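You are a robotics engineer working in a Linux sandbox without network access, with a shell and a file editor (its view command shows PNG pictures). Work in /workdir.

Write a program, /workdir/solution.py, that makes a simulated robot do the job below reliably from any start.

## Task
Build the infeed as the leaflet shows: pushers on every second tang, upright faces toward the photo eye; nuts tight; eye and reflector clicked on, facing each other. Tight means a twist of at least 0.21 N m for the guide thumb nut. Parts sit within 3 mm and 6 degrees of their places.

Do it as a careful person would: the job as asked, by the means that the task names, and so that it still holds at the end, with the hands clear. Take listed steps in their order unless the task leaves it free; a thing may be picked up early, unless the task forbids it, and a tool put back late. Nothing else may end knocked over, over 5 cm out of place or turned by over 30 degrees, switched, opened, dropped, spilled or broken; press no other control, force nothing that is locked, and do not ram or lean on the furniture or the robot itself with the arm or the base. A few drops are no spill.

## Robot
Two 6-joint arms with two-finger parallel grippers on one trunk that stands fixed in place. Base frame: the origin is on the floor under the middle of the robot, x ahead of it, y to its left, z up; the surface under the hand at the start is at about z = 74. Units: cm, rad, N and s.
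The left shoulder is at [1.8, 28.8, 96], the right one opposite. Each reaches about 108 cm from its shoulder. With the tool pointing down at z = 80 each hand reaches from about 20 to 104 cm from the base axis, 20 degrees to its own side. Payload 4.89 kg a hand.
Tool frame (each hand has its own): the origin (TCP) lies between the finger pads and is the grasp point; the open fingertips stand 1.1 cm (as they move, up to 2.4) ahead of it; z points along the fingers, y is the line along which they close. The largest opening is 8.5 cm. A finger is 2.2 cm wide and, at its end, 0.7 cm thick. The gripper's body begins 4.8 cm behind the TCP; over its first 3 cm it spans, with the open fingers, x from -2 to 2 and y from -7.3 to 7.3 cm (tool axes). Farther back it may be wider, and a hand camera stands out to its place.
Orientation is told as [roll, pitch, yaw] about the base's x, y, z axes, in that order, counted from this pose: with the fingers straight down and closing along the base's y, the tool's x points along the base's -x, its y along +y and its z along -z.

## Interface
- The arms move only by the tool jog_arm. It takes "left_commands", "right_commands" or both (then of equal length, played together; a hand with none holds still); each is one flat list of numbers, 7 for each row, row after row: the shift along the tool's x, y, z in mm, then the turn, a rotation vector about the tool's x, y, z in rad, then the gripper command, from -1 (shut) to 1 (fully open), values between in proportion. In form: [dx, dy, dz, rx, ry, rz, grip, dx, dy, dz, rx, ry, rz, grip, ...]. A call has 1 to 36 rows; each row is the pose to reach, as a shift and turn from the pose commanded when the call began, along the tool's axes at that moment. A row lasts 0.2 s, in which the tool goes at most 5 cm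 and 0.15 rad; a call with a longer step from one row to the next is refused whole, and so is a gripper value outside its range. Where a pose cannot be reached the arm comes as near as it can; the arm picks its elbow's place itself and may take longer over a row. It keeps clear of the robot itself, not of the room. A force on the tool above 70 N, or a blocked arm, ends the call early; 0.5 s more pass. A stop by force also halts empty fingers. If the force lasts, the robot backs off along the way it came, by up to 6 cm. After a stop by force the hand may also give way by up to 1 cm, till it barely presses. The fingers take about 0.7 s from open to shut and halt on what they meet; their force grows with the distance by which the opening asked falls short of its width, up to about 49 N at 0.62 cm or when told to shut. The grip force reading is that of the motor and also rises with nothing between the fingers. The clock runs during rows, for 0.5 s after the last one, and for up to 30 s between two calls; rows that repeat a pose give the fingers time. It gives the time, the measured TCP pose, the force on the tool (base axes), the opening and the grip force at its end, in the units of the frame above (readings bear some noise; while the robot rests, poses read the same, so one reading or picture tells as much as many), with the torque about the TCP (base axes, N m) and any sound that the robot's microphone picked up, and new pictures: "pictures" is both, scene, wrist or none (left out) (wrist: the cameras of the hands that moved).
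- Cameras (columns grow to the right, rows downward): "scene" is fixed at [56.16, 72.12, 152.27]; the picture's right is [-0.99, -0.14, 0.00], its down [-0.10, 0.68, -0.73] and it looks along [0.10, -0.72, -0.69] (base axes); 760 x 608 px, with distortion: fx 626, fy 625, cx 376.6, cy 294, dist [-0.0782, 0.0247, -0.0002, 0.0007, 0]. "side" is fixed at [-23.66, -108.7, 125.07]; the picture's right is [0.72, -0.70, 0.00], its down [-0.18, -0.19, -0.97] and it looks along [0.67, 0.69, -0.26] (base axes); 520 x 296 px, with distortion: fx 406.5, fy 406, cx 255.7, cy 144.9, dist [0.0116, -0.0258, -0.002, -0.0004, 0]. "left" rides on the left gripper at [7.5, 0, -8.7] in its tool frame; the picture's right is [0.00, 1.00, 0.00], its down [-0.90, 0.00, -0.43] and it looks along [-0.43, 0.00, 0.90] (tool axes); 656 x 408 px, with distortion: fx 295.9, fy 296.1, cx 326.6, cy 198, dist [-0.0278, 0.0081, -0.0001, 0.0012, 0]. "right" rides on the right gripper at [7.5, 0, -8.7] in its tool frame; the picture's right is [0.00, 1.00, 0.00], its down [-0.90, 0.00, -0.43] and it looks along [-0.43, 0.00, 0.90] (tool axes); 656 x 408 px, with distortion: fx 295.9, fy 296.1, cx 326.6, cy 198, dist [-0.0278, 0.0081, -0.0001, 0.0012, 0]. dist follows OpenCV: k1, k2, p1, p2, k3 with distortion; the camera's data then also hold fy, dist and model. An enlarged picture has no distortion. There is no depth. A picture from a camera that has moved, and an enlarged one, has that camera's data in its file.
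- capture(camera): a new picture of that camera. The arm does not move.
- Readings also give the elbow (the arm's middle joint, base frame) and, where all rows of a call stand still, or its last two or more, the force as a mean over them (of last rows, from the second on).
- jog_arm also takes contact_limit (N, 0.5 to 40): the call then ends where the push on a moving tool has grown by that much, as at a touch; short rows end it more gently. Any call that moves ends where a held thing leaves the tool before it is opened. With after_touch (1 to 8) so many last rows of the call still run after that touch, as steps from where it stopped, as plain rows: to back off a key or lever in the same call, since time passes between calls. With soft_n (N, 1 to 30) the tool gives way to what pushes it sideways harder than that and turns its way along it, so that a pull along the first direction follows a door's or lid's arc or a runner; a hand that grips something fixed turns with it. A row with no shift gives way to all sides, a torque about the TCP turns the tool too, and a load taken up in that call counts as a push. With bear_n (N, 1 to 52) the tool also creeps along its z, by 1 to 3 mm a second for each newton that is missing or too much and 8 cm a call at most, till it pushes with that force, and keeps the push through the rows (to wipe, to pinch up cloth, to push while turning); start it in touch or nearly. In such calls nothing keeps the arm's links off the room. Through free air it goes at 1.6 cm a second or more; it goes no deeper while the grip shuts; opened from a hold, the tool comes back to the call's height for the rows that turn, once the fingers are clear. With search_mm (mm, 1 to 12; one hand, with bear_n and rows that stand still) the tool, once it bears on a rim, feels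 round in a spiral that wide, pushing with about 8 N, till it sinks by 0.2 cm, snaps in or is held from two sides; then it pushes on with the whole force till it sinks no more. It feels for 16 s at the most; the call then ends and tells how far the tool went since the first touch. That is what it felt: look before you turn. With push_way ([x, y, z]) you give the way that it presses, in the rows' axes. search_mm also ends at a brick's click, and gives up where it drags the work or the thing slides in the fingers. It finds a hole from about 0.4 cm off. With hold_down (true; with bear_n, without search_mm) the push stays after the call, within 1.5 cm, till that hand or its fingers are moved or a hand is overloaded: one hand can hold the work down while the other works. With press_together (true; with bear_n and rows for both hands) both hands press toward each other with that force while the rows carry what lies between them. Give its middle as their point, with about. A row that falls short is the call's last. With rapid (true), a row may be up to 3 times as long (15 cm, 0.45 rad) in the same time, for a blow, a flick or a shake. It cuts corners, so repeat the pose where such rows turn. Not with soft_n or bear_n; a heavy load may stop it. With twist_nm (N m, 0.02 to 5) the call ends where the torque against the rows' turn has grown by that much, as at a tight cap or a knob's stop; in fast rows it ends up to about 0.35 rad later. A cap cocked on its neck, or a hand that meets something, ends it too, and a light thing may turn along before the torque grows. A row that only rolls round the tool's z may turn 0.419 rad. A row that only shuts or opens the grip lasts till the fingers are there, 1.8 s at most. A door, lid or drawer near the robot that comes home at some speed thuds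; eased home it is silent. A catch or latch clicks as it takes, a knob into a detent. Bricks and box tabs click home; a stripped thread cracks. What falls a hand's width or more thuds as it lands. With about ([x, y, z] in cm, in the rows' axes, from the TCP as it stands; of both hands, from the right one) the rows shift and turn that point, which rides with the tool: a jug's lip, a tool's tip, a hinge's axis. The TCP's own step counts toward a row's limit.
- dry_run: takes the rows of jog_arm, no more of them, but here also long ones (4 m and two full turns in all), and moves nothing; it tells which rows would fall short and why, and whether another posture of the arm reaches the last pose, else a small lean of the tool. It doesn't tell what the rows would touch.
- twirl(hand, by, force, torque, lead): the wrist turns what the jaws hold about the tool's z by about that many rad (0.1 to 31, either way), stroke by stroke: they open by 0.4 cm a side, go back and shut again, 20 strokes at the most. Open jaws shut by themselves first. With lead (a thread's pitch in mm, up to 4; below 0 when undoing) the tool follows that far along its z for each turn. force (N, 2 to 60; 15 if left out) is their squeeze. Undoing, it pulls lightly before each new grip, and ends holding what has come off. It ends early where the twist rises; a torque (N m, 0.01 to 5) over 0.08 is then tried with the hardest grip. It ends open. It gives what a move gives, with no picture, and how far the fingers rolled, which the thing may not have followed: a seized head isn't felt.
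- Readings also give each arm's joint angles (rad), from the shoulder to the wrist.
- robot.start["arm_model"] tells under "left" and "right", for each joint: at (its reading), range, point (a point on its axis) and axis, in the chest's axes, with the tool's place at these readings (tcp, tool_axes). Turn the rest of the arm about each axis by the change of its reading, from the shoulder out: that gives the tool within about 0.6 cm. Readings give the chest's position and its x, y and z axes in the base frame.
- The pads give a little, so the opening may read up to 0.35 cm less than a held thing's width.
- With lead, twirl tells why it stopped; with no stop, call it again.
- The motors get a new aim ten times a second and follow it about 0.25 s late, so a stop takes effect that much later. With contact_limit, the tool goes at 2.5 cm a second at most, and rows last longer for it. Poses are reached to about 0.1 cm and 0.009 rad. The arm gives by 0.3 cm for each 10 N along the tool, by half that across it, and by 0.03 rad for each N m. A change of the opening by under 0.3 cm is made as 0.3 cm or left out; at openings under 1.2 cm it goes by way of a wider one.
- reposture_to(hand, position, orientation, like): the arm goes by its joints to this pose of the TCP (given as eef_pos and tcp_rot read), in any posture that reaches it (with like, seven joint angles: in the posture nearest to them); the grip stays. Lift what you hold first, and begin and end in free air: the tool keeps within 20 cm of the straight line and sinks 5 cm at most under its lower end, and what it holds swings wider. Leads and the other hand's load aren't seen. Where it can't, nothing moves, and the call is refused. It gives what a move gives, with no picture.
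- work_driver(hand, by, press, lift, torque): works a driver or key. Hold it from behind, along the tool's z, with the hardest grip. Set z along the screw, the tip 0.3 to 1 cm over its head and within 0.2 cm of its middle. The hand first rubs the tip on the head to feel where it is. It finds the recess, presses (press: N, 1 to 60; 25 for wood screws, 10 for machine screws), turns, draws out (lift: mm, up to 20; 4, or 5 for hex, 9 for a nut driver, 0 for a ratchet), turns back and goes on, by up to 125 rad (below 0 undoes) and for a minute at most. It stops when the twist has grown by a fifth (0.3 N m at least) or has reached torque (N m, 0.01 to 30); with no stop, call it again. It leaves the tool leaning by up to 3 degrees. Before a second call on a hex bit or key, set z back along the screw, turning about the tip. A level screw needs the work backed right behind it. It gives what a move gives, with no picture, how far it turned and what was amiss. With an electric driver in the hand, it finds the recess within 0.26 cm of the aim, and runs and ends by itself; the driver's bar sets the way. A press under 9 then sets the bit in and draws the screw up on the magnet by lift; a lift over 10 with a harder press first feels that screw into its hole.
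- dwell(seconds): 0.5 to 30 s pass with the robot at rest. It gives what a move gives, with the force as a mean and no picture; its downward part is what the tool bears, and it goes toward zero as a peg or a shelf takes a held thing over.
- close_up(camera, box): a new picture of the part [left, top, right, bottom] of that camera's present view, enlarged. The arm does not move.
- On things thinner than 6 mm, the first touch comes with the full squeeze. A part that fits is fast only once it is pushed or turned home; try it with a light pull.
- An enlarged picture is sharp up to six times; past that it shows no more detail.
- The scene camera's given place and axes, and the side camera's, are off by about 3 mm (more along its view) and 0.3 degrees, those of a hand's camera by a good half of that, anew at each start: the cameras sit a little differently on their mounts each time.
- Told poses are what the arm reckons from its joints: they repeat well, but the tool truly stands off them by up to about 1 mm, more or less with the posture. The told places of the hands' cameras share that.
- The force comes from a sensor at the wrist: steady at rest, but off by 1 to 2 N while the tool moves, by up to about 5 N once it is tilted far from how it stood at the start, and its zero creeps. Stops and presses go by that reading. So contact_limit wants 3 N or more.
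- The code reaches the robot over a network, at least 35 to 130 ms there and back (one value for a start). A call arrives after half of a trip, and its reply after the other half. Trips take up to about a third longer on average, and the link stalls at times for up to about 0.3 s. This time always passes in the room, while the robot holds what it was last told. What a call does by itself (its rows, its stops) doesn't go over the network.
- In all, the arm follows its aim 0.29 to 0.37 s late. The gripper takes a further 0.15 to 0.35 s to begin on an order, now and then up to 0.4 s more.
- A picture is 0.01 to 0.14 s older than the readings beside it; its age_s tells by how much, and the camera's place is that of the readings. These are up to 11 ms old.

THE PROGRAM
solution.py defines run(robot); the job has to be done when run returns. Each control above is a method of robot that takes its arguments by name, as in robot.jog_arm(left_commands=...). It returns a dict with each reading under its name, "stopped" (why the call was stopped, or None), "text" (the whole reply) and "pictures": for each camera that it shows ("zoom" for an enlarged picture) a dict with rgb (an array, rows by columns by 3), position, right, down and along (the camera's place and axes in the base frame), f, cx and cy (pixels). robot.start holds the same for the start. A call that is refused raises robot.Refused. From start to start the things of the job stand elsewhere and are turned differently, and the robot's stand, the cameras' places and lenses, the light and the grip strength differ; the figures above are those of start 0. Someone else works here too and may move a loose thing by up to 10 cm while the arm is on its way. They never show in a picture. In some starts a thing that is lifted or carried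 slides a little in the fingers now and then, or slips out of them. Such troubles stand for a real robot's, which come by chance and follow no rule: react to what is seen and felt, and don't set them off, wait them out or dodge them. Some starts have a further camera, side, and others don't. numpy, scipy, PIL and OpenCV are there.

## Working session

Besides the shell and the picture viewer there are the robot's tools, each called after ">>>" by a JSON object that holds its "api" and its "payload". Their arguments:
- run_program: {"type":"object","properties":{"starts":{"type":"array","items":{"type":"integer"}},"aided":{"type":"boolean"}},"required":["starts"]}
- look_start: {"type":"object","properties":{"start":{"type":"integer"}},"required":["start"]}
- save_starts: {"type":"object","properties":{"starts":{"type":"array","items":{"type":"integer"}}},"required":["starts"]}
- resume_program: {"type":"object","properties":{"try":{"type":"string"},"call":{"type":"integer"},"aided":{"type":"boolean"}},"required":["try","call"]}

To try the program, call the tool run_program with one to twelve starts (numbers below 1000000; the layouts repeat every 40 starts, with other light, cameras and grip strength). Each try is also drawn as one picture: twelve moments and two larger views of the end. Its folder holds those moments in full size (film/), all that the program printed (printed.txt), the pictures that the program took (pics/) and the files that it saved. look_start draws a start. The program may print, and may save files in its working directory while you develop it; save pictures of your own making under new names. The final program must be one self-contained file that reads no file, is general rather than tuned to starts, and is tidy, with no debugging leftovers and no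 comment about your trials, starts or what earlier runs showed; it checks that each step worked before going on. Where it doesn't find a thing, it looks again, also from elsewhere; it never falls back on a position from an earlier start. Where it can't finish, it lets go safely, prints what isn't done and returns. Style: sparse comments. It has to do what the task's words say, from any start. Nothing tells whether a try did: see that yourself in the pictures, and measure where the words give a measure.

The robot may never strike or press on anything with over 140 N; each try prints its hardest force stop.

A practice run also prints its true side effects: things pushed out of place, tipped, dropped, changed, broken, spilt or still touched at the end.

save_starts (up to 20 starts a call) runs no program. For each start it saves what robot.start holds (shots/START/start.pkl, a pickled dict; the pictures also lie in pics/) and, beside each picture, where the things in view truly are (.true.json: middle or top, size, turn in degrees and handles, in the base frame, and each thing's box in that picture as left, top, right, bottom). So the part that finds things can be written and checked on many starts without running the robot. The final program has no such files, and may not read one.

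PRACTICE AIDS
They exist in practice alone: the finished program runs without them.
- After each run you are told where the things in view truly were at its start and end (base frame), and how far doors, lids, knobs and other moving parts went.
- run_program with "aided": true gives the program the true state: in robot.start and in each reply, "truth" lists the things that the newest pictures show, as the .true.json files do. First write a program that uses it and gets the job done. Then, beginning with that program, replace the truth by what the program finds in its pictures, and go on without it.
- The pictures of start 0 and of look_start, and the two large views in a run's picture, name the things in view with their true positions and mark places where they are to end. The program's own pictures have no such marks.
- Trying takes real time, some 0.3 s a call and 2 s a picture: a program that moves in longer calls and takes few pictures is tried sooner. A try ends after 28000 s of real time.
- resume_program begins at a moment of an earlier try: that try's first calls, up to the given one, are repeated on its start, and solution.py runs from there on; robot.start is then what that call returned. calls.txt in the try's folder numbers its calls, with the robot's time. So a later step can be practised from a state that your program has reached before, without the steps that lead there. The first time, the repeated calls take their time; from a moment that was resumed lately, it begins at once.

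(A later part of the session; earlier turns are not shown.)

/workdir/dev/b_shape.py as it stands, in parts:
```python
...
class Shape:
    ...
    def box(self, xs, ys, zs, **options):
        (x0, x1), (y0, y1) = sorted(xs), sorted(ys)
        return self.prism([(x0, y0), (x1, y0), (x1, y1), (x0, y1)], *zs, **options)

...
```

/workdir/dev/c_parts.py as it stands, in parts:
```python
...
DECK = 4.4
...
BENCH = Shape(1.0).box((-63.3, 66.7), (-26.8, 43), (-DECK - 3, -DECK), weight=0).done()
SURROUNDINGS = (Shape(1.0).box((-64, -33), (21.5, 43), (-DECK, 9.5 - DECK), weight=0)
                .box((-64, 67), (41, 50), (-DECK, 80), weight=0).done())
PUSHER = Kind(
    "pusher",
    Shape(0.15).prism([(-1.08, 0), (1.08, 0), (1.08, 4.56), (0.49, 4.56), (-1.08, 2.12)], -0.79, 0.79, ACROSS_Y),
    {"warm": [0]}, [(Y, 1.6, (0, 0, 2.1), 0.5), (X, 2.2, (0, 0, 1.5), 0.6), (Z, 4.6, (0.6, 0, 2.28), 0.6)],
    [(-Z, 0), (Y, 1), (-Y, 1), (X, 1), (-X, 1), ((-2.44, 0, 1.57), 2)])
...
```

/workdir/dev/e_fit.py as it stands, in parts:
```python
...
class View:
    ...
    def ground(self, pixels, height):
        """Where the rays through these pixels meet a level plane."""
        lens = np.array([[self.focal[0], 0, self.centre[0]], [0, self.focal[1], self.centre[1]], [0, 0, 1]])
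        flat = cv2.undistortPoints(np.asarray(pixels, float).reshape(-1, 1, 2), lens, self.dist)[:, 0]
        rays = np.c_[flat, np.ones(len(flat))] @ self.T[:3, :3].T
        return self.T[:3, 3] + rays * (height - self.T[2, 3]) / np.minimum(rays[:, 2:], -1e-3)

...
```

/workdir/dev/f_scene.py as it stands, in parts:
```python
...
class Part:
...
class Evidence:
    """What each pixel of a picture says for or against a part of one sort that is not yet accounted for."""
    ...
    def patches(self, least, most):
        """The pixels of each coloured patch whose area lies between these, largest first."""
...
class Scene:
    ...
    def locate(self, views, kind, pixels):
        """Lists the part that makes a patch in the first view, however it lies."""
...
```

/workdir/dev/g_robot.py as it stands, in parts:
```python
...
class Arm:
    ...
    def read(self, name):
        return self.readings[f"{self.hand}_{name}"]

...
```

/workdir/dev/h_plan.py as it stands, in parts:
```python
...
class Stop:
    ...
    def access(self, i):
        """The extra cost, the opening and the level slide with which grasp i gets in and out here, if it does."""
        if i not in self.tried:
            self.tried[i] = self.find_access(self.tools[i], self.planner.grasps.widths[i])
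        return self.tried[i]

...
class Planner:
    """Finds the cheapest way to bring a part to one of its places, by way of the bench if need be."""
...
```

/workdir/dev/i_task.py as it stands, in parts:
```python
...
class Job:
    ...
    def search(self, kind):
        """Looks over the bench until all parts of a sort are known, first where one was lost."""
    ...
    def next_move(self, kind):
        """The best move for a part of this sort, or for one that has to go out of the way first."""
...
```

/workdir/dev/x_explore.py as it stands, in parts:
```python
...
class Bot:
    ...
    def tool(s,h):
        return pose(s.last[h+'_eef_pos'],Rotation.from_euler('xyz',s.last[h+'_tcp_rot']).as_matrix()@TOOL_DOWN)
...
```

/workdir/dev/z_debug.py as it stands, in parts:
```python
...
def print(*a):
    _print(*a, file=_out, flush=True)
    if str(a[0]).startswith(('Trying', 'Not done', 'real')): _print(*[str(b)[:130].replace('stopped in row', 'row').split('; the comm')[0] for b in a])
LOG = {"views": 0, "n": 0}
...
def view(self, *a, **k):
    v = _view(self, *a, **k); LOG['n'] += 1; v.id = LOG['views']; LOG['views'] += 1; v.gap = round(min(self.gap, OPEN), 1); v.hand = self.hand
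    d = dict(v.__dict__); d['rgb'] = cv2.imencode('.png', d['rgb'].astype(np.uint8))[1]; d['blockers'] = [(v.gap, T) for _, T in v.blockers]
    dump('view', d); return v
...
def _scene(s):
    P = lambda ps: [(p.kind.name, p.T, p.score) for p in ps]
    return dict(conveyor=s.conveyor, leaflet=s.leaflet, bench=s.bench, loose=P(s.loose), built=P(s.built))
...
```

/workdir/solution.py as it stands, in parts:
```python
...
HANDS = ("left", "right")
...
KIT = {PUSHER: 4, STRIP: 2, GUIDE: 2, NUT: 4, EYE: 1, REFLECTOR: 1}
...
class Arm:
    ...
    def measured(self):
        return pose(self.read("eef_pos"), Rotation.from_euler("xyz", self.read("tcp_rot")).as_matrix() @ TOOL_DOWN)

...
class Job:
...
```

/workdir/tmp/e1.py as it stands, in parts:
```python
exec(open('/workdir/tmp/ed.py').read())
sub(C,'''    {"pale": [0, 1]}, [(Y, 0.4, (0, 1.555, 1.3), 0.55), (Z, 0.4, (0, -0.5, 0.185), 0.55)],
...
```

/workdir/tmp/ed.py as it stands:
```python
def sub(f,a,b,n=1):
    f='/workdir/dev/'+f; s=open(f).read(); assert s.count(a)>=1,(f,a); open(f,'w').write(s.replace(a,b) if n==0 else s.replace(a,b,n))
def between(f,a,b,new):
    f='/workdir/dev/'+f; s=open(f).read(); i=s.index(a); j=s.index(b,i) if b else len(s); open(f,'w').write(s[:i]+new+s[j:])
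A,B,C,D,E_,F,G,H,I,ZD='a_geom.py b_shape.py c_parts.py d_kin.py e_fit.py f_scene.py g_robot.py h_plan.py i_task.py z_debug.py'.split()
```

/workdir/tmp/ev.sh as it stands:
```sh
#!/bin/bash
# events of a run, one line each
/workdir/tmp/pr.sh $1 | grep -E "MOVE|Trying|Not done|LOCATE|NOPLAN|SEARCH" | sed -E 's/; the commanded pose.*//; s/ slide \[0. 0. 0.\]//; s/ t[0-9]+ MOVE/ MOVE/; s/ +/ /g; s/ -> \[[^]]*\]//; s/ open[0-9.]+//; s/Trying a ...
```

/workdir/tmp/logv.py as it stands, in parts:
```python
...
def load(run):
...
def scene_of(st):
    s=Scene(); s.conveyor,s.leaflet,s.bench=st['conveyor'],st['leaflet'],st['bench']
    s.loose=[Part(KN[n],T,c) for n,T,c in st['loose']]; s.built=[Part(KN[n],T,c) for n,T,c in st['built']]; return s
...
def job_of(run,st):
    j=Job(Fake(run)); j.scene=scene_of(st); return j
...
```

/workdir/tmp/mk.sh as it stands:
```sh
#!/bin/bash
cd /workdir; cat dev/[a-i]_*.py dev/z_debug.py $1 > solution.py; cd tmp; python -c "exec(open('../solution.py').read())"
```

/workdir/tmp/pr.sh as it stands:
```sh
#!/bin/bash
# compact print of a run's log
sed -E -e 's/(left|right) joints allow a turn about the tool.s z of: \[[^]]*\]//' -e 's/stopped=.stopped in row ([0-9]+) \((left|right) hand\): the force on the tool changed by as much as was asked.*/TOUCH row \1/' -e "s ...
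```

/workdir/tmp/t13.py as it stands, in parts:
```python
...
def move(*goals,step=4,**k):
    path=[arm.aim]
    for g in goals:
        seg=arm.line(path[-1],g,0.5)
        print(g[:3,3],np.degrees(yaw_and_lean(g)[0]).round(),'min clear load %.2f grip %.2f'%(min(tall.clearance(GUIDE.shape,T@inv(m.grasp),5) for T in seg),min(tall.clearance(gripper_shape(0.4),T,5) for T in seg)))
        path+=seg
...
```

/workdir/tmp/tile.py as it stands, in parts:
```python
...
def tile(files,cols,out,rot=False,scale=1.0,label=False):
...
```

View /workdir/tmp/a.png

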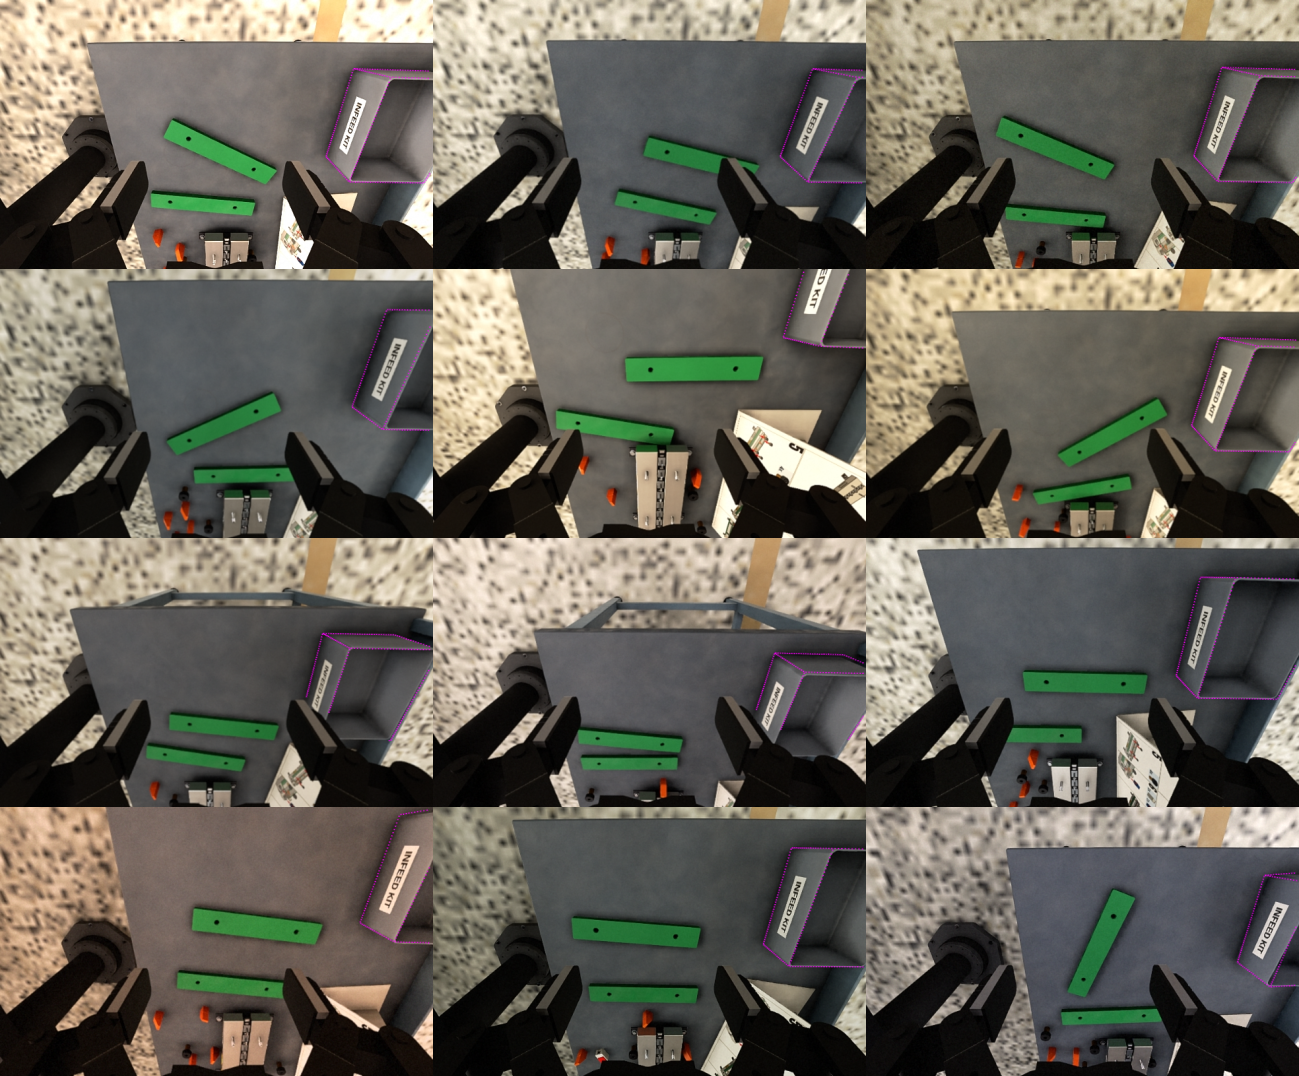

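```bash
cd /workdir && python - <<'E'
exec(open('tmp/ed.py').read())
sub(C,"box((-64, -33), (21.5, 43), (-DECK, 9.5 - DECK), weight=0)","box((-59.5, -38), (22.3, 39), (-DECK, 9.3 - DECK), weight=0)")
E
cat > tmp/t19.py <<'E'
__name__='m'
exec(open('/workdir/tmp/logv.py').read())
run='020_start60'
vs,L=load(run); print(list(L['states'])); st=L['states'][115]; j=job_of(run,st); s=j.scene
p=Part(PUSHER,L['locates'][0][4][0],1.0); s.loose.append(p)
print([(q.kind.name,q.middle) for q in s.loose])
t=time.time(); m=j.next_move(PUSHER); print(time.time()-t)
if m: print(m.arm.hand,m.part.middle,m.place.T,m.opening,m.slide,m.pick.tools[m.index])
pl=Planner(s,j.arms,p); print(np.isfinite(pl.pick.costs).sum(1), sum(bool(pl.pick.access(i)) for i in np.flatnonzero(np.isfinite(pl.pick.costs).any(0))))
E
python tmp/t19.py; cat tmp/mc.sh; cat tmp/t8.py | head -40
```

```text
[33, 54, 74, 86, 94, 115, 169, 178, 189]
[('reflector', array([ 82.14, -23.33,  75.06])), ('side guide', array([88.48, -0.64, 75.03])), ('side guide', array([ 68.34, -10.48,  75.03])), ('thumb nut', array([58.94,  0.82, 75.6 ])), ('thumb nut', array([ 64.07, -27.32,  75.6 ])), ('photo eye', array([ 64.29, -20.17,  75.18])), ('thumb nut', array([60.19,  7.35, 75.6 ])), ('wear strip', array([67.07, 48.04, 74.59])), ('wear strip', array([77.43, 37.73, 74.59])), ('thumb nut', array([58.12, 28.33, 75.6 ])), ('pusher', array([99.81, 49.95, 75.08]))]
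1.9038386344909668
left [99.81 49.95 75.08] [[-0.   -0.87 -0.5  62.16]
 [ 0.   -0.5   0.87 14.78]
 [-1.    0.    0.   75.08]
 [ 0.    0.    0.    1.  ]] 3.2 [0. 0. 0.] [[ 0.34  0.94  0.09 99.7 ]
 [ 0.9  -0.35  0.24 49.66]
 [ 0.26  0.   -0.97 76.93]
 [ 0.    0.    0.    1.  ]]
[424   0] 47
#!/bin/bash
cd /workdir/tmp; export OMP_NUM_THREADS=1 OPENBLAS_NUM_THREADS=1; (timeout ${2:-560} python mc_eval.py $1 0 2 & timeout ${2:-560} python mc_eval.py $1 1 2; wait); python mc_eval.py show noplan loop | cut -c1-150
import sys; __name__='m'
exec(open('/workdir/tmp/logv.py').read())
run='014_start42'; vs,L=load(run); st=next(iter(L['states'].values())); j=job_of(run,st); sc=j.scene
sc.loose=[]
print(sc.conveyor[:3,3], sc.leaflet[:3,3])
rng=np.random.default_rng(1)
for kind in KIT:
    sc.built=[Part(k,T) for k in list(KIT)[:list(KIT).index(kind)] for T in places_for(k,sc.conveyor)]
    for down,turns in kind.rests:
        res=[]
        for trial in range(3):
            spot=apply(sc.conveyor,(rng.choice([-30,33]) if trial else 0,-17 if trial==0 else rng.uniform(-15,0),0))
            part=Part(kind,kind.lying(down,spot,rng.uniform(0,6.3) if trial or not kind.long else np.pi/2)); sc.loose=[part]; steps=[]; t=time.time()
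            for _ in range(5):
                m=Planner(sc,j.arms,part,j.open_places(kind)).best()
                if not m: steps.append('NONE'); break
                steps.append(f"w{m.width}"+('F' if m.place.final else ''))
                if m.place.final: break
                part.T=m.place.T
            res.append(f"{'>'.join(steps)} {time.time()-t:.0f}s")
        print(kind.name,down.round(1),turns,res,flush=True)
```

```bash
cd /workdir && cat > tmp/t20.py <<'E'
__name__='m'
exec(open('/workdir/tmp/logv.py').read())
run='020_start60'
vs,L=load(run)
for i in (49,50):
    s=scene_of(L['locates'][1][3]); v=vs[i]
    print(i,[(len(p),v.ground([p.mean(0)],77)[0]) for p in Evidence(s,v,PUSHER).patches(0.8,35)])
for ids,name,pixels,st,new in L['locates']:
    s=scene_of(st); n=len(s.loose); views=[vs[i] for i in ids]
    ps=Evidence(s,views[0],KN[name]).patches(0.8,35)
    print(ids,len(pixels),[len(p) for p in ps])
    if ps: s.locate(views,KN[name],ps[0]); print([(p.middle,-p.T[2,:3],p.score) for p in s.loose if p.kind is PUSHER])
E
python tmp/t20.py; tmp/ev.sh 019_start67; python - <<'E'
__name__='m'
exec(open('/workdir/tmp/logv.py').read())
vs,L=load('019_start67'); st=next(iter(L['states'].values())); print(st['conveyor'][:3,3],st['leaflet'])
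ps=sorted(glob.glob('/workdir/runs/019_start67/pics/*_scene.png')); a,b=(cv2.imread(p) for p in (ps[0],ps[-1]))
tile([a,b,np.uint8(np.clip(128+2*(a.astype(int)-b),0,255))],3,'/workdir/tmp/a.png',scale=0.7)
E
```

```text
49 [(1208, array([99.6 , 50.67, 77.  ]))]
50 [(1140, array([99.56, 49.35, 77.  ]))]
[37, 38, 39, 40] 245 [778]
[(array([64.22, 29.23, 76.28]), array([-0., -0., -1.]), np.float64(1.145637817130286)), (array([99.81, 49.95, 75.08]), array([ 1.,  0., -0.]), np.float64(1.04090919728621))]
[50, 51, 52, 53] 335 [1140]
[(array([99.79, 49.95, 75.22]), array([ 1.  , -0.01,  0.02]), np.float64(1.0993471796497951))]
[63, 64, 65, 66] 137 [137]
[]
[70, 71, 72, 73] 381 [1181]
[(array([99.82, 49.95, 75.08]), array([ 1., -0., -0.]), np.float64(1.1373756823065966))]
[75, 76, 77, 78] 343 [1148]
[(array([99.82, 49.95, 75.08]), array([ 1., -0., -0.]), np.float64(1.0947108848162148))]
[79, 80, 81, 82] 408 [1191]
[(array([99.83, 49.95, 75.08]), array([ 1., -0., -0.]), np.float64(1.1436207643418166))]
#33 MOVE pusher left [59.28 30.26 76.28] s1.04 final w1.6 lean 0,0 cost 0.0
#52 MOVE pusher left [65.59 18.39 76.28] s1.04 final w1.6 lean 0,0 cost 0.0
#72 MOVE pusher left [88.37 25.97 76.28] s1.09 final w1.6 lean 0,0 cost 0.3
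#92 MOVE pusher left [79.75 1.99 76.28] s1.02 final w2.2 lean 8,8 cost 5.2
#111 MOVE wear strip left [84.85 54.48 74.59] s1.06 final w4.8 lean 0,0 cost 0.0
#128 MOVE wear strip left [68.17 40.24 74.59] s1.11 final w4.8 lean 0,0 slide [-0.85 0.85 0. ] cost 0.4
#147 MOVE side guide left [68.77 -4.16 75.03] s0.89 final w0.4 lean 0,0 cost 0.0
#164 MOVE side guide right [76.26 -28.3 75.03] s1.04 staging w0.4 lean 0,0 cost 3.1
#178 MOVE side guide left [68.9 -14.27 75.03] s1.12 final w0.4 lean 0,0 cost 0.0
#196 MOVE thumb nut left [88.11 19.41 75.6 ] s1.06 final w2.8 lean 0,0 cost 0.0
#221 MOVE thumb nut right [85.73 -7.73 75.6 ] s1.16 final w2.8 lean 0,0 cost 0.0
#249 MOVE thumb nut left [68.93 -27.05 75.6 ] s1.14 final w2.8 lean 4,4 cost 1.2
#275 MOVE thumb nut left [92.33 3.75 75.6 ] s1.04 final w2.8 lean 8,8 cost 1.5
#302 MOVE photo eye right [99.92 -13.66 75.18] s1.07 staging w3.6 lean 23,23 cost 9.8
#316 MOVE photo eye right [68.9 -14.27 75.18] s1.15 staging w3.6 lean 45,45 cost 7.4
#329 MOVE photo eye left [71.9 -11.28 75.8 ] s1.11 final w2.4 lean 0,0 cost 0.0
#351 MOVE reflector right [58.32 -17.46 75.06] s1.08 staging w2.4 lean 37,52 cost 7.1
#366 MOVE reflector right [65.89 -17.26 75.8 ] s1.18 final w2.4 lean 0,0 cost 0.0
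[78.99 21.7  78.4 ] [[ -0.     1.     0.   105.74]
 [ -1.    -0.     0.    23.61]
 [  0.     0.     1.    74.  ]
 [  0.     0.     0.     1.  ]]
```

View /workdir/tmp/a.png

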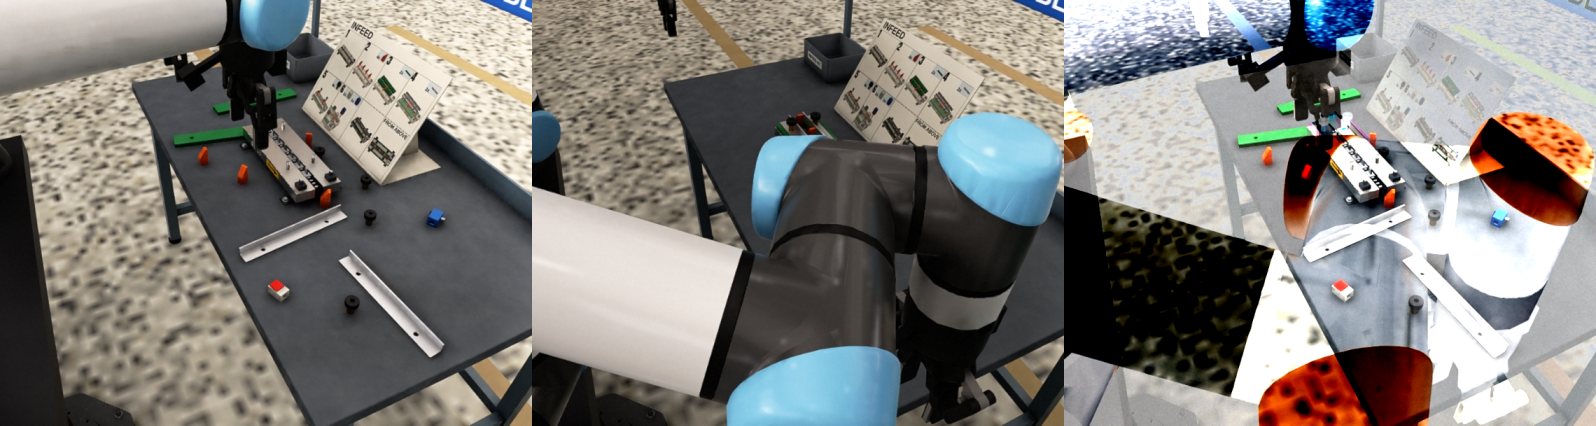

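```bash
cd /workdir && tmp/ev.sh 019_start60 | head -30; sed -n '178,200p' runs/019_start60/calls.txt | cut -c1-160; tmp/pr.sh 019_start60 | grep -n "#18[0-9]" | cut -c1-200; python - <<'E'
__name__='m'
exec(open('/workdir/tmp/logv.py').read())
vs,L=load('019_start60'); print(list(L['states']))
E
```

```text
#33 MOVE pusher left [55.63 -19.48 76.28] s1.14 final w1.6 lean 0,0 cost 0.0
#53 MOVE pusher left [84.16 47.12 76.28] s1.15 final w1.6 lean 0,0 cost 0.0
#72 MOVE pusher left [64.18 29.17 76.28] s0.92 final w1.6 lean 0,0 cost 0.0
#92 MOVE pusher right [58.16 14.1 76.28] s1.11 final w1.6 lean 0,0 cost 0.0
#112 MOVE wear strip left [67.03 48.18 74.59] s1.17 final w4.8 lean 0,0 cost 0.0
#131 MOVE wear strip left [77.37 37.89 74.59] s1.01 final w4.8 lean 0,0 cost 0.0
#148 MOVE side guide left [68.5 -10.37 75.03] s1.02 final w0.4 lean 0,0 cost 0.0
#173 MOVE side guide right [88.49 -0.61 75.03] s0.86 final w0.4 lean 0,0 cost 0.4
  ! the right arm was stopped on its way: stopped in row 8 (right hand): the held thing left the tool
 #185 SEARCH side guide from view 73
 #193 LOCATE side guide v[73, 74, 75, 76] 10s [88.92 -0.94 75.58] down [0. -0.45 -0.89] s0.80
#193 MOVE side guide left [88.92 -0.94 75.58] s0.80 final w0.4 lean 27,0 cost 2.8
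  ! the side guide is not held as it should be
 #203 SEARCH side guide from view 79
 #211 LOCATE side guide v[79, 80, 81, 82] 8s [89.23 -0.81 75.54] down [-0.01 -0.26 -0.97] s0.88
#211 MOVE side guide left [89.23 -0.81 75.54] s0.88 final w0.4 lean 15,0 cost 1.6
  ! the side guide is not held as it should be
 #221 SEARCH side guide from view 85
 #230 LOCATE side guide v[85, 86, 87, 88] 10s [89.26 -0.85 75.54] down [0.01 -0.29 -0.96] s0.90
#230 MOVE side guide left [89.26 -0.85 75.54] s0.90 final w0.4 lean 17,0 cost 2.0
  ! the side guide is not held as it should be
 #239 SEARCH side guide from view 91
 #247 LOCATE side guide v[91, 92, 93, 94] 8s [89.28 -0.79 75.51] down [-0.01 -0.26 -0.97] s0.90
#247 MOVE side guide left [89.28 -0.79 75.51] s0.90 final w0.4 lean 15,0 cost 1.8
  ! the side guide is not held as it should be
 #256 SEARCH side guide from view 97
 #264 LOCATE side guide v[97, 98, 99, 100] 9s [89.93 -0.88 74.26] down [-0. -0.54 0.84] s0.97
#264 NOPLAN side guide 0s [89.93 -0.88 74.26] down [-0. -0.54 0.84]
 #264 SEARCH side guide from view 101
 #272 LOCATE side guide v[101, 102, 103, 104] 9s [89.92 -0.86 74.18] down [0. -0.55 0.83] s0.95
178 312.4 s jog_arm
179 312.4 s capture
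180 314.2 s jog_arm
181 316.3 s jog_arm
182 318.4 s jog_arm
183 319.7 s jog_arm
184 321.0 s jog_arm
185 322.5 s jog_arm
186 324.4 s jog_arm
187 324.5 s capture
188 326.3 s jog_arm
189 326.4 s capture
190 330.1 s jog_arm
191 330.2 s capture
192 333.9 s jog_arm
193 334.0 s capture
194 347.9 s jog_arm
195 353.2 s jog_arm
196 353.3 s capture
197 355.6 s jog_arm
198 359.3 s jog_arm
199 359.4 s capture
200 360.9 s jog_arm
94:   #180 grip 0.0 -> gap 0.4 43.1 F [ 0.6 -0.3  0.7]
95:   #182 jog_arm {} tcp [84.65  1.71 88.84] F [ 0.8 -0.3  0.1] gap 0.0 stopped='stopped in row 8 (right hand): the held thing left the tool; the commanded pose is now the measured one' heard: thud |
97:   #182 RECOVER tcp [84.65  1.71 88.84] conveyor [74.03 16.76 78.4 ]
98:   #184 grip 0.6 -> gap 0.6 0.2 F [ 1.  -0.1  0. ]
99:   #185 SEARCH side guide from view 73
[33, 53, 72, 92, 112, 131, 148, 173, 185, 193, 203, 211, 221, 230, 239, 247, 256, 264, 272, 280, 290, 299, 307, 316, 324, 332, 341, 349, 359, 368, 376, 386, 395, 403, 412, 420, 428, 436, 445, 453, 462]
```

>>> {"api": "save_starts", "payload": {"starts": [60]}}

```text
shots/60: start.pkl, pics/000_scene.true.json, pics/000_right.true.json, pics/000_left.true.json, pics/000_side.true.json
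```

```bash
cd /workdir && cat > tmp/resume.py <<'E'
# usage: resume.py RUN N 'python code'  -> dev/y_resume.py
import sys,zlib,base64; A=sys.argv[1:]; __name__='m'
exec(open('/workdir/tmp/logv.py').read())
vs,L=load(A[0]); st=L['states'][int(A[1])]
start=pickle.load(open(f"/workdir/shots/{int(A[0].split('start')[1])}/start.pkl",'rb'))
start['pictures']={h:dict(start['pictures'][h],rgb=0*start['pictures'][h]['rgb']) for h in HANDS}
blob=base64.b64encode(zlib.compress(pickle.dumps((start,st)))).decode()
open('/workdir/dev/y_resume.py','w').write(f'''

import zlib, base64
_start, _st = pickle.loads(zlib.decompress(base64.b64decode("{blob}")))
def _run(robot):
    class Fake: start = _start
    job = Job(Fake); KN = {{k.name: k for k in KIT}}; s = job.scene; st = _st
    s.conveyor, s.leaflet, s.bench = st['conveyor'], st['leaflet'], st['bench']
    s.loose = [Part(KN[n], T, c) for n, T, c in st['loose']]; s.built = [Part(KN[n], T, c) for n, T, c in st['built']]
    job.busy = {{a for a, b in zip(job.arms, st['busy']) if b}}
    for i, a in enumerate(job.arms):
        a.robot = robot; a.readings.update(robot.start); a.tool = a.measured(); a.aim, a.opening, a.correction = st['aim'][i], st['opening'][i], st['corr'][i]
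        print(a.hand, a.tool[:3, 3], a.aim[:3, 3])
    job.lost_at = next(iter(job.busy)).tool[:3, 3]
    try:
        {A[2]}
    except (Trouble, Stuck) as e: print('Not done', e)
''')
E
python tmp/resume.py 019_start60 185 'job.search(GUIDE); job.carry_out(job.next_move(GUIDE)); print("real", [(p.kind.name, p.middle, -p.T[2, :3]) for p in s.loose if p.kind is GUIDE])' && tmp/mk.sh dev/y_resume.py && ls -la solution.py
```

```text
-rw-r--r-- 1 agent agent 110676 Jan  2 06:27 solution.py
```

>>> {"api": "resume_program", "payload": {"try": "019_start60", "call": 185}}

```text
start 60: the program ran to its end; ended at 384 s after 23 calls; force stops 0; side effects: none; picture: runs/022_start60/film.png
truly, at the start (base frame, cm): chain pusher middle [84.2, 46.8, 76.3], turned 23.0 degrees; chain pusher middle [64.2, 29.1, 76.3], turned 102.0 degrees; chain pusher middle [58.2, 13.9, 76.3], turned -139.0 degrees; chain pusher middle [55.7, -19.4, 76.3], turned 83.0 degrees; wear strip middle [77.4, 37.6, 74.6], turned -6.0 degrees; side guide middle [88.4, -0.7, 75.0], turned 86.0 degrees; wear strip middle [67.1, 47.9, 74.6], turned -6.0 degrees; side guide middle [68.4, -10.4, 75.0], turned -20.0 degrees; guide thumb nut middle [58.1, 28.2, 75.6], turned 57.0 degrees; guide thumb nut middle [60.1, 7.2, 75.6], turned 178.0 degrees; guide thumb nut middle [64.1, -27.3, 75.6], turned 160.0 degrees; guide thumb nut middle [58.9, 0.7, 75.6], turned -81.0 degrees; photo eye middle [64.2, -20.3, 75.2], turned -66.0 degrees; reflector middle [82.1, -23.3, 75.1], turned 24.0 degrees
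truly, at the end (base frame, cm): chain pusher middle [74.0, 5.3, 80.5], turned -90.0 degrees; chain pusher middle [74.0, 28.1, 80.5], turned -90.0 degrees; chain pusher middle [74.0, 12.8, 80.5], turned -90.0 degrees; chain pusher middle [74.0, 20.5, 80.5], turned -90.0 degrees; wear strip middle [70.5, 16.7, 79.1], turned -90.0 degrees; side guide middle [73.4, -9.8, 74.3], turned 150.0 degrees; wear strip middle [77.5, 16.7, 79.1], turned -90.0 degrees; side guide middle [77.3, 16.6, 80.7], turned 90.0 degrees; guide thumb nut middle [58.1, 28.2, 75.6], turned 57.0 degrees; guide thumb nut middle [60.1, 7.2, 75.6], turned 178.0 degrees; guide thumb nut middle [64.1, -27.3, 75.6], turned 160.0 degrees; guide thumb nut middle [58.9, 0.7, 75.6], turned -81.0 degrees; photo eye middle [64.2, -20.3, 75.2], turned -66.0 degrees; reflector middle [82.1, -23.3, 75.1], turned 24.0 degrees; leaflet middle [103.7, 17.7, 87.3], turned -90.0 degrees
real [('side guide', array([ 73.07, -10.24,  74.26]), array([-0.  , -0.54,  0.84]))]
real time 62 cpu 23 MB 223
```

```bash
cd /workdir && tmp/pr.sh 022_start60 | cut -c1-250; cat runs/022_start60/calls.txt | tail -25 | tr '\n' ';'; ls runs/022_start60/film
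```

```text
left [ 52.24  55.11 103.82] [ 52.16  55.08 103.85]
right [83.7   1.19 96.34] [83.69  1.15 96.34]
   #0 SEARCH side guide from view 0
   #8 LOCATE side guide v[0, 1, 2, 3] 11s [89.75 -1.02 74.26] down [-0.   -0.54  0.84] s0.92
#8 t29 MOVE side guide right [89.75 -1.02 74.26] s0.92 -> [ 72.69 -10.9   74.99] staging w3.65 open5.2 lean 0,0 slide [0. 0. 0.] cost 3.2
     fit inspect side guide v[4] d[ 0.01 -0.    0.  ] r[-0.  0.  0.] s0.75 n532
     fit take side guide v[5] d[ 0.03 -0.04  0.  ] r[ 0.   0.  -0.2] s0.72 n251
   #16 grip 0.0 -> gap 3.28 46.8 F [-1.1 -0.6 11.6]
   #20 jog_arm {'contact_limit': 4} tcp [ 76.57 -12.15  77.36] F [0.2 0.3 1.1] gap 3.12 TOUCH row 8
   #21 grip 5.2 -> gap 5.24 0.1 F [ 0.3 -0.1  0.8]
real [('side guide', array([ 73.07, -10.24,  74.26]), array([-0.  , -0.54,  0.84]))]
real time 62 cpu 23 MB 223
184 321.0 s jog_arm;185 322.5 s jog_arm;186 324.4 s jog_arm;187 324.5 s capture;188 326.5 s jog_arm;189 326.6 s capture;190 330.3 s jog_arm;191 330.3 s capture;192 334.1 s jog_arm;193 334.1 s capture;194 359.0 s jog_arm;195 360.5 s jog_arm;196 360.5 s capture;197 362.2 s jog_arm;198 365.9 s jog_arm;199 366.0 s capture;200 366.9 s jog_arm;201 368.6 s jog_arm;202 370.8 s jog_arm;203 374.3 s jog_arm;204 379.2 s jog_arm;205 381.3 s jog_arm;206 382.8 s jog_arm;207 384.1 s jog_arm;208 384.1 s capture;00_0s.png
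01_19s.png
02_50s.png
03_77s.png
04_95s.png
05_121s.png
06_145s.png
07_191s.png
08_226s.png
09_269s.png
10_359s.png
11_384s.png
```

View /workdir/runs/022_start60/film.png

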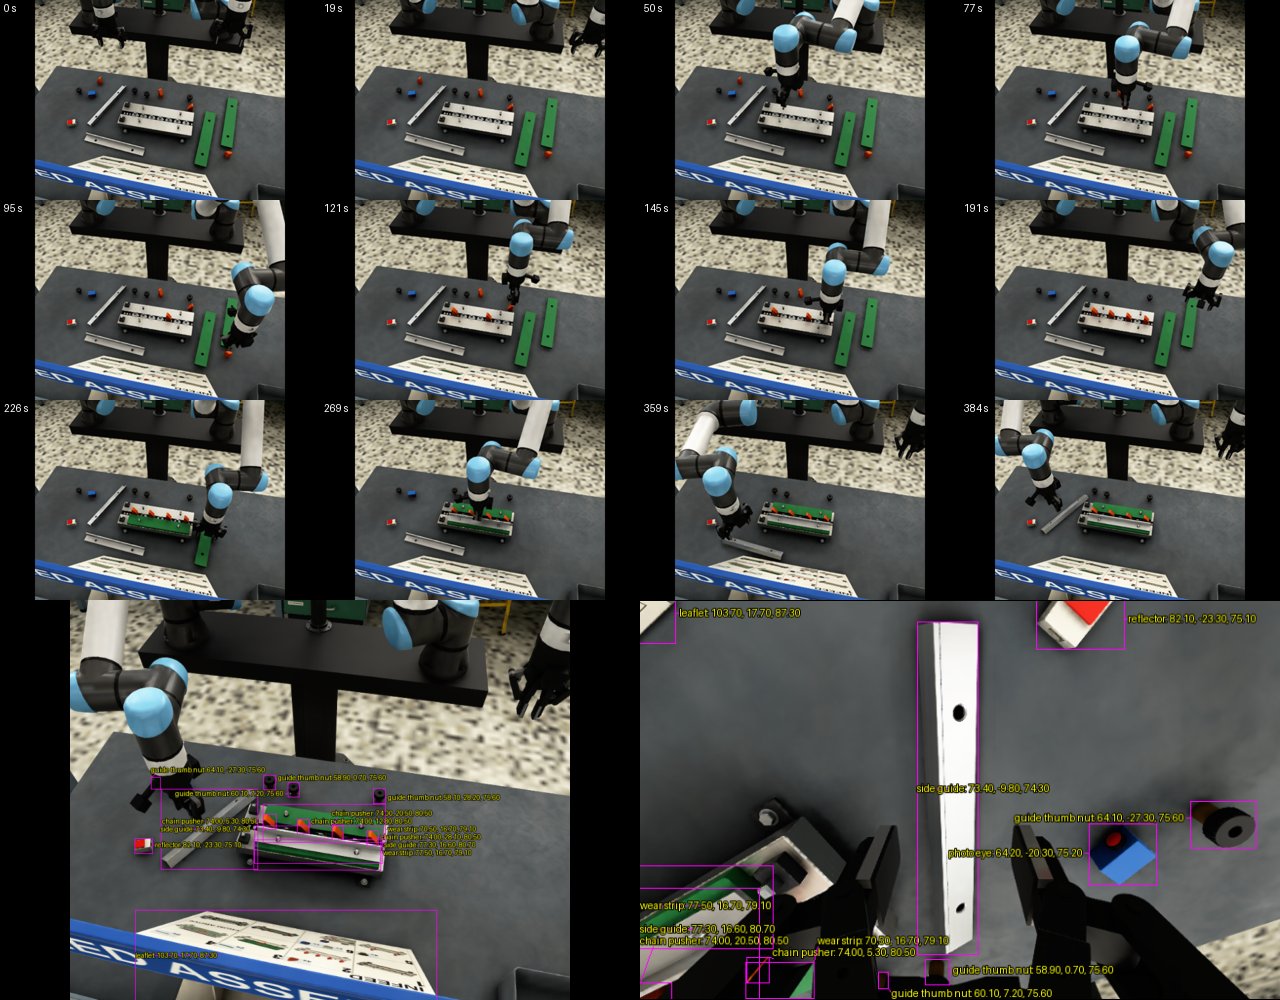

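```bash
cd /workdir && python tmp/resume.py 019_start60 185 'job.search(GUIDE); [job.carry_out(job.next_move(GUIDE)) for _ in range(2)]; print("real", [(p.kind.name, p.middle, -p.T[2, :3]) for p in s.loose if p.kind is GUIDE])' && cat >> dev/y_resume.py <<'E'
_turn = Job.turn_over
def turn_over(self, move):
    arm = move.arm; mv = arm.move
    def traced(*a, **k):
        r = mv(*a, **k); v = arm.view(); print(f"   trace #{LOG['n']} view {v.id} gap {arm.gap} tcp {arm.tool[:3, 3]} r {r}"); return r
    arm.move = traced; search = self.search
    def untraced(k): arm.move = mv; self.search = search; search(k)
    self.search = untraced
    try: _turn(self, move)
    finally: arm.move = mv; self.search = search
Job.turn_over = turn_over
E
tmp/mk.sh dev/y_resume.py
```

```text
(no output)
```

>>> {"api": "resume_program", "payload": {"try": "019_start60", "call": 185}}

```text
start 60: the program ran to its end; ended at 441 s after 60 calls; force stops 0; side effects: none; picture: runs/023_start60/film.png
truly, at the start (base frame, cm): chain pusher middle [84.2, 46.8, 76.3], turned 23.0 degrees; chain pusher middle [64.2, 29.1, 76.3], turned 102.0 degrees; chain pusher middle [58.2, 13.9, 76.3], turned -139.0 degrees; chain pusher middle [55.7, -19.4, 76.3], turned 83.0 degrees; wear strip middle [77.4, 37.6, 74.6], turned -6.0 degrees; side guide middle [88.4, -0.7, 75.0], turned 86.0 degrees; wear strip middle [67.1, 47.9, 74.6], turned -6.0 degrees; side guide middle [68.4, -10.4, 75.0], turned -20.0 degrees; guide thumb nut middle [58.1, 28.2, 75.6], turned 57.0 degrees; guide thumb nut middle [60.1, 7.2, 75.6], turned 178.0 degrees; guide thumb nut middle [64.1, -27.3, 75.6], turned 160.0 degrees; guide thumb nut middle [58.9, 0.7, 75.6], turned -81.0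 degrees; photo eye middle [64.2, -20.3, 75.2], turned -66.0 degrees; reflector middle [82.1, -23.3, 75.1], turned 24.0 degrees
truly, at the end (base frame, cm): chain pusher middle [74.0, 5.3, 80.5], turned -90.0 degrees; chain pusher middle [74.0, 28.1, 80.5], turned -90.0 degrees; chain pusher middle [74.0, 12.8, 80.5], turned -90.0 degrees; chain pusher middle [74.0, 20.5, 80.5], turned -90.0 degrees; wear strip middle [70.5, 16.7, 79.1], turned -90.0 degrees; side guide middle [61.0, -10.7, 75.0], turned 150.0 degrees; wear strip middle [77.5, 16.7, 79.1], turned -90.0 degrees; side guide middle [77.3, 16.6, 80.7], turned 90.0 degrees; guide thumb nut middle [58.1, 28.2, 75.6], turned 57.0 degrees; guide thumb nut middle [60.1, 7.2, 75.6], turned 178.0 degrees; guide thumb nut middle [64.1, -27.3, 75.6], turned 160.0 degrees; guide thumb nut middle [58.9, 0.7, 75.6], turned -81.0 degrees; photo eye middle [64.2, -20.3, 75.2], turned -66.0 degrees; reflector middle [82.1, -23.3, 75.1], turned 24.0 degrees
real [('side guide', array([ 60.92, -10.67,  75.03]), array([-0., -0., -1.]))]
real time 110 cpu 26 MB 227
```

```bash
cd /workdir && tmp/pr.sh 023_start60 | cut -c1-250
```

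```text
left [ 52.24  55.11 103.82] [ 52.16  55.08 103.85]
right [83.7   1.19 96.34] [83.69  1.15 96.34]
   #0 SEARCH side guide from view 0
   #8 LOCATE side guide v[0, 1, 2, 3] 10s [89.74 -1.03 74.26] down [-0.   -0.54  0.84] s0.93
#8 t26 MOVE side guide right [89.74 -1.03 74.26] s0.93 -> [ 72.69 -10.9   74.99] staging w3.65 open5.2 lean 0,0 slide [0. 0. 0.] cost 3.2
     fit inspect side guide v[4] d[ 0.02 -0.01  0.  ] r[-0. -0.  0.] s0.79 n529
     fit take side guide v[5] d[ 0.03 -0.04  0.  ] r[-0. -0. -0.] s0.73 n254
   #16 grip 0.0 -> gap 3.64 46.6 F [ 0.6 -0.2  0.8]
   #19 jog_arm {'contact_limit': 6} tcp [ 76.58 -12.22  77.75] F [ 0.1 -0.3  0. ] gap 3.04 TOUCH row 12
   #20 grip 5.2 -> gap 5.24 0.0 F [0.1 0.2 0.3]
#21 t54 MOVE side guide right [ 73.07 -10.24  74.26] s1.05 -> [ 60.69 -10.92  74.99] staging w3.65 open5.2 lean 0,0 slide [0. 0. 0.] cost 1.6
     fit inspect side guide v[6] d[0.06 0.25 0.  ] r[-0.  -0.   0.3] s0.64 n466
     fit take side guide v[7] d[0.02 0.02 0.  ] r[0. 0. 0.] s0.69 n248
   #29 grip 0.0 -> gap 3.6 46.6 F [-0.1 -0.6  3.6]
   trace #33 view 8 gap 3.12 tcp [ 61.02 -10.39  98.99] r None
   trace #35 view 9 gap 4.28 tcp [ 61.03 -10.4   98.97] r None
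   trace #37 view 10 gap 2.08 tcp [ 61.03 -10.4   99.03] r None
   #37 grip 0.0 -> gap 2.08 45.9 F [ 1.1 -1.7  1.5]
   trace #39 view 11 gap 2.08 tcp [ 61.07 -10.24  84.94] r None
   trace #41 view 12 gap 2.08 tcp [ 61.07 -10.18  78.12] r None
   #42 jog_arm {'contact_limit': 4} tcp [ 61.09 -10.16  76.8 ] F [ 1.  -0.6  0.9] gap 2.12 TOUCH row 9
   trace #43 view 13 gap 2.12 tcp [ 61.08 -10.12  76.83] r stopped in row 9 (right hand): the force on the tool changed by as much as was asked; the commanded pose now lies on the row's line, as far along as the tool got
   trace #45 view 14 gap 2.08 tcp [ 61.11 -10.24  77.03] r None
   trace #47 view 15 gap 2.72 tcp [ 61.11 -10.25  77.03] r None
   #47 grip 2.7 -> gap 2.72 0.2 F [ 0.5 -1.5  0. ]
   trace #49 view 16 gap 2.72 tcp [ 60.22 -11.68  80.09] r None
   trace #51 view 17 gap 2.72 tcp [ 58.29 -15.    86.64] r None
   #51 SEARCH side guide from view 18
   #59 LOCATE side guide v[18, 19, 20, 21] 5s [ 60.92 -10.67  75.03] down [-0. -0. -1.] s1.05
real [('side guide', array([ 60.92, -10.67,  75.03]), array([-0., -0., -1.]))]
real time 110 cpu 26 MB 227
```

```bash
cd /workdir && python tmp/logv.py 023_start60 3 0.66 7r 8r 9r 10r 11r 13r 15r 16r 17r
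```

```text
(no output)
```

View /workdir/tmp/a.png

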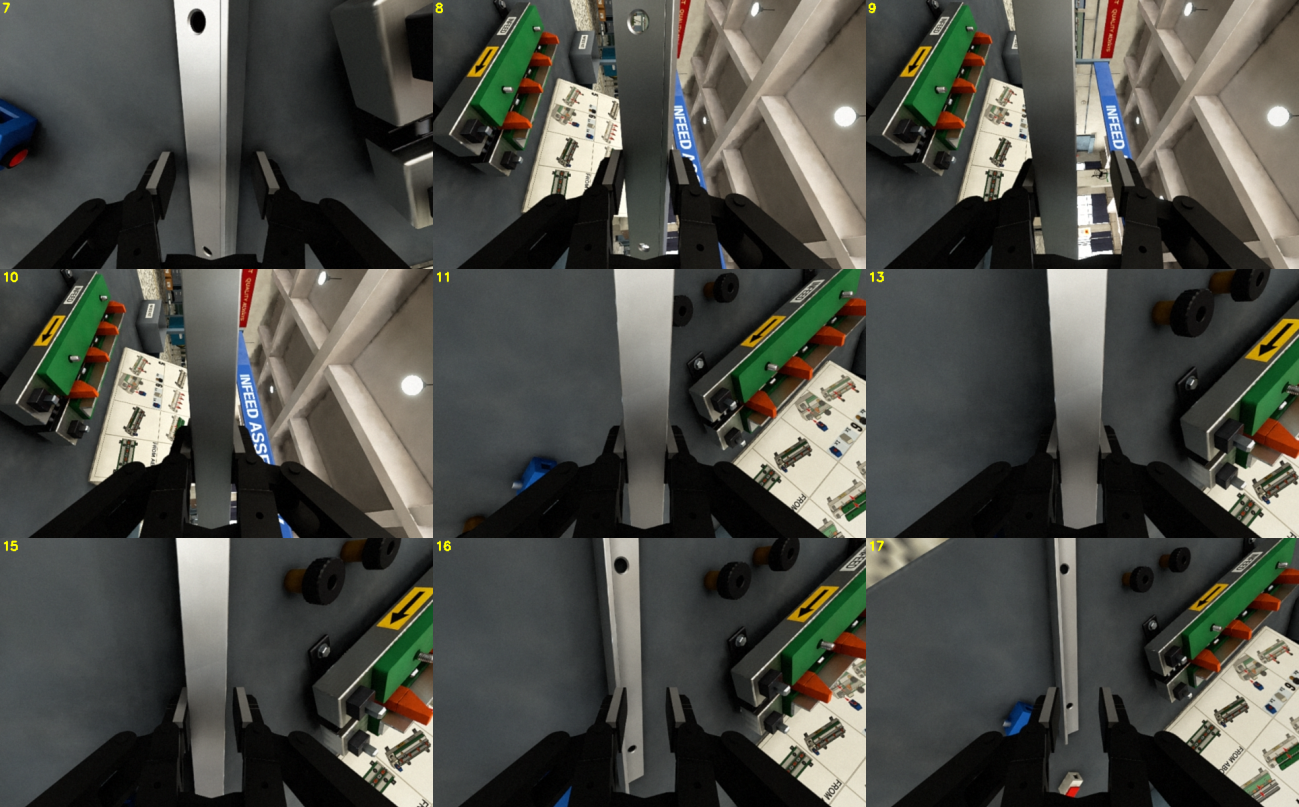

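```bash
cd /workdir && rm -rf bak/dev_023; cp -r dev bak/dev_023; cat dev/[a-i]_*.py > tmp/final.py; wc -l tmp/final.py; awk 'length>120{print FILENAME": "FNR": "length": "$0}' dev/[a-i]_*.py; python -m pyflakes tmp/final.py 2>&1 | head; python -m pycodestyle --max-line-length=120 tmp/final.py 2>&1 | head; python - <<'E'
import ast,re,collections
s=open('/workdir/tmp/final.py').read(); t=ast.parse(s)
names=collections.Counter(re.findall(r'[A-Za-z_]\w*',s))
for n in ast.walk(t):
    if isinstance(n,(ast.FunctionDef,ast.ClassDef)) and names[n.name]<2: print('unused',n.name)
    if isinstance(n,ast.Name) and isinstance(n.ctx,ast.Store) and names[n.id]<2: print('unused var',n.id)
    if isinstance(n,ast.Attribute) and isinstance(n.ctx,ast.Store) and names[n.attr]<2: print('unused attr',n.attr)
    if isinstance(n,ast.FunctionDef):
        used={m.id for m in ast.walk(n) if isinstance(m,ast.Name) and isinstance(m.ctx,ast.Load)}
        for a in n.args.args:
            if a.arg not in used and a.arg!='self': print('unused arg',n.name,a.arg)
        for m in ast.walk(n):
            if isinstance(m,ast.Name) and isinstance(m.ctx,ast.Store) and m.id not in used and m.id!='_': print('unused local',n.name,m.id)
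E
```

```text
1898 tmp/final.py
dev/c_parts.py: 137: 123:     {"dark": [0, 1], "brass": [2]}, [(Y, 2.8, (0, 0, 2.65), 0.55), (Z, 3.2, (0, 0, 1.6), 0.6), (Y, 1.6, (0, 0, 0.8), 0.5)],
dev/f_scene.py: 120: 127:         shown = np.maximum(np.sum(sight * normals, -1), 0) / distance * (distance < self.view.sample(pixels, self.depth) + 0.2)
dev/f_scene.py: 301: 121:         found = [self.settle(views, Part(kind, T), 0.4, others) for T in likely_poses(evidence, kind, pixels, True)[:10]]
dev/g_robot.py: 81: 122:             stopped = self.call("jog_arm", aim, **{f"{self.hand}_commands": list(map(float, rows))}, **options)["stopped"]
dev/g_robot.py: 84: 122:                 stopped = (np.linalg.norm(short[:3, 3]) > 0.9 or np.linalg.norm(rotvec(short)) > 0.05) and "it fell short"
dev/h_plan.py: 195: 124:         costs = 0.15 * (8 - room) + 0.1 * np.maximum(reach.max(1) - 86, 0) + 0.01 * np.abs(places[:, 1] - self.part.T[1, 3])
dev/i_task.py: 58: 125:         path = [arm.within_reach(shifted(arm.aim, up * Z), 0.1) for up in np.arange(2.5, ends[0][2, 3] - arm.aim[2, 3], 2.5)]
dev/i_task.py: 126: 121:                     if scene.lacks(lost) and all(was is not lost or np.linalg.norm(place - at) > 3 for was, at in tried):
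dev/i_task.py: 275: 121:         """Holds the part so high over its place, by what the camera sees of both. Gives the tool's pose at the place."""
dev/i_task.py: 305: 126:             stopped = arm.call("twirl", hand=arm.hand, by=31, force=20, torque=NUT_TORQUE, lead=THREAD_PITCH)["stopped"] or ""
dev/i_task.py: 409: 126:         planners = [Planner(scene, self.arms, part, self.open_places(part.kind)) for part in scene.loose if part.kind is kind]
dev/i_task.py: 426: 125:                 or aside(part for part in sorted(scene.loose, key=distance) if part.kind is not kind and distance(part) < 7))
dev/i_task.py: 447: 124:             raise Stuck(f"a {kind.name} " + ("was not found" if scene.lacks(kind) else "could not be brought to its place"))
dev/i_task.py: 463: 129:         print(f"Not done: {reason}. Still to fit:", ", ".join(f"{count} x {kind.name}" for kind, count in left.items() if count))
python3.13: No module named pyflakes
python3.13: No module named pycodestyle
unused run
```

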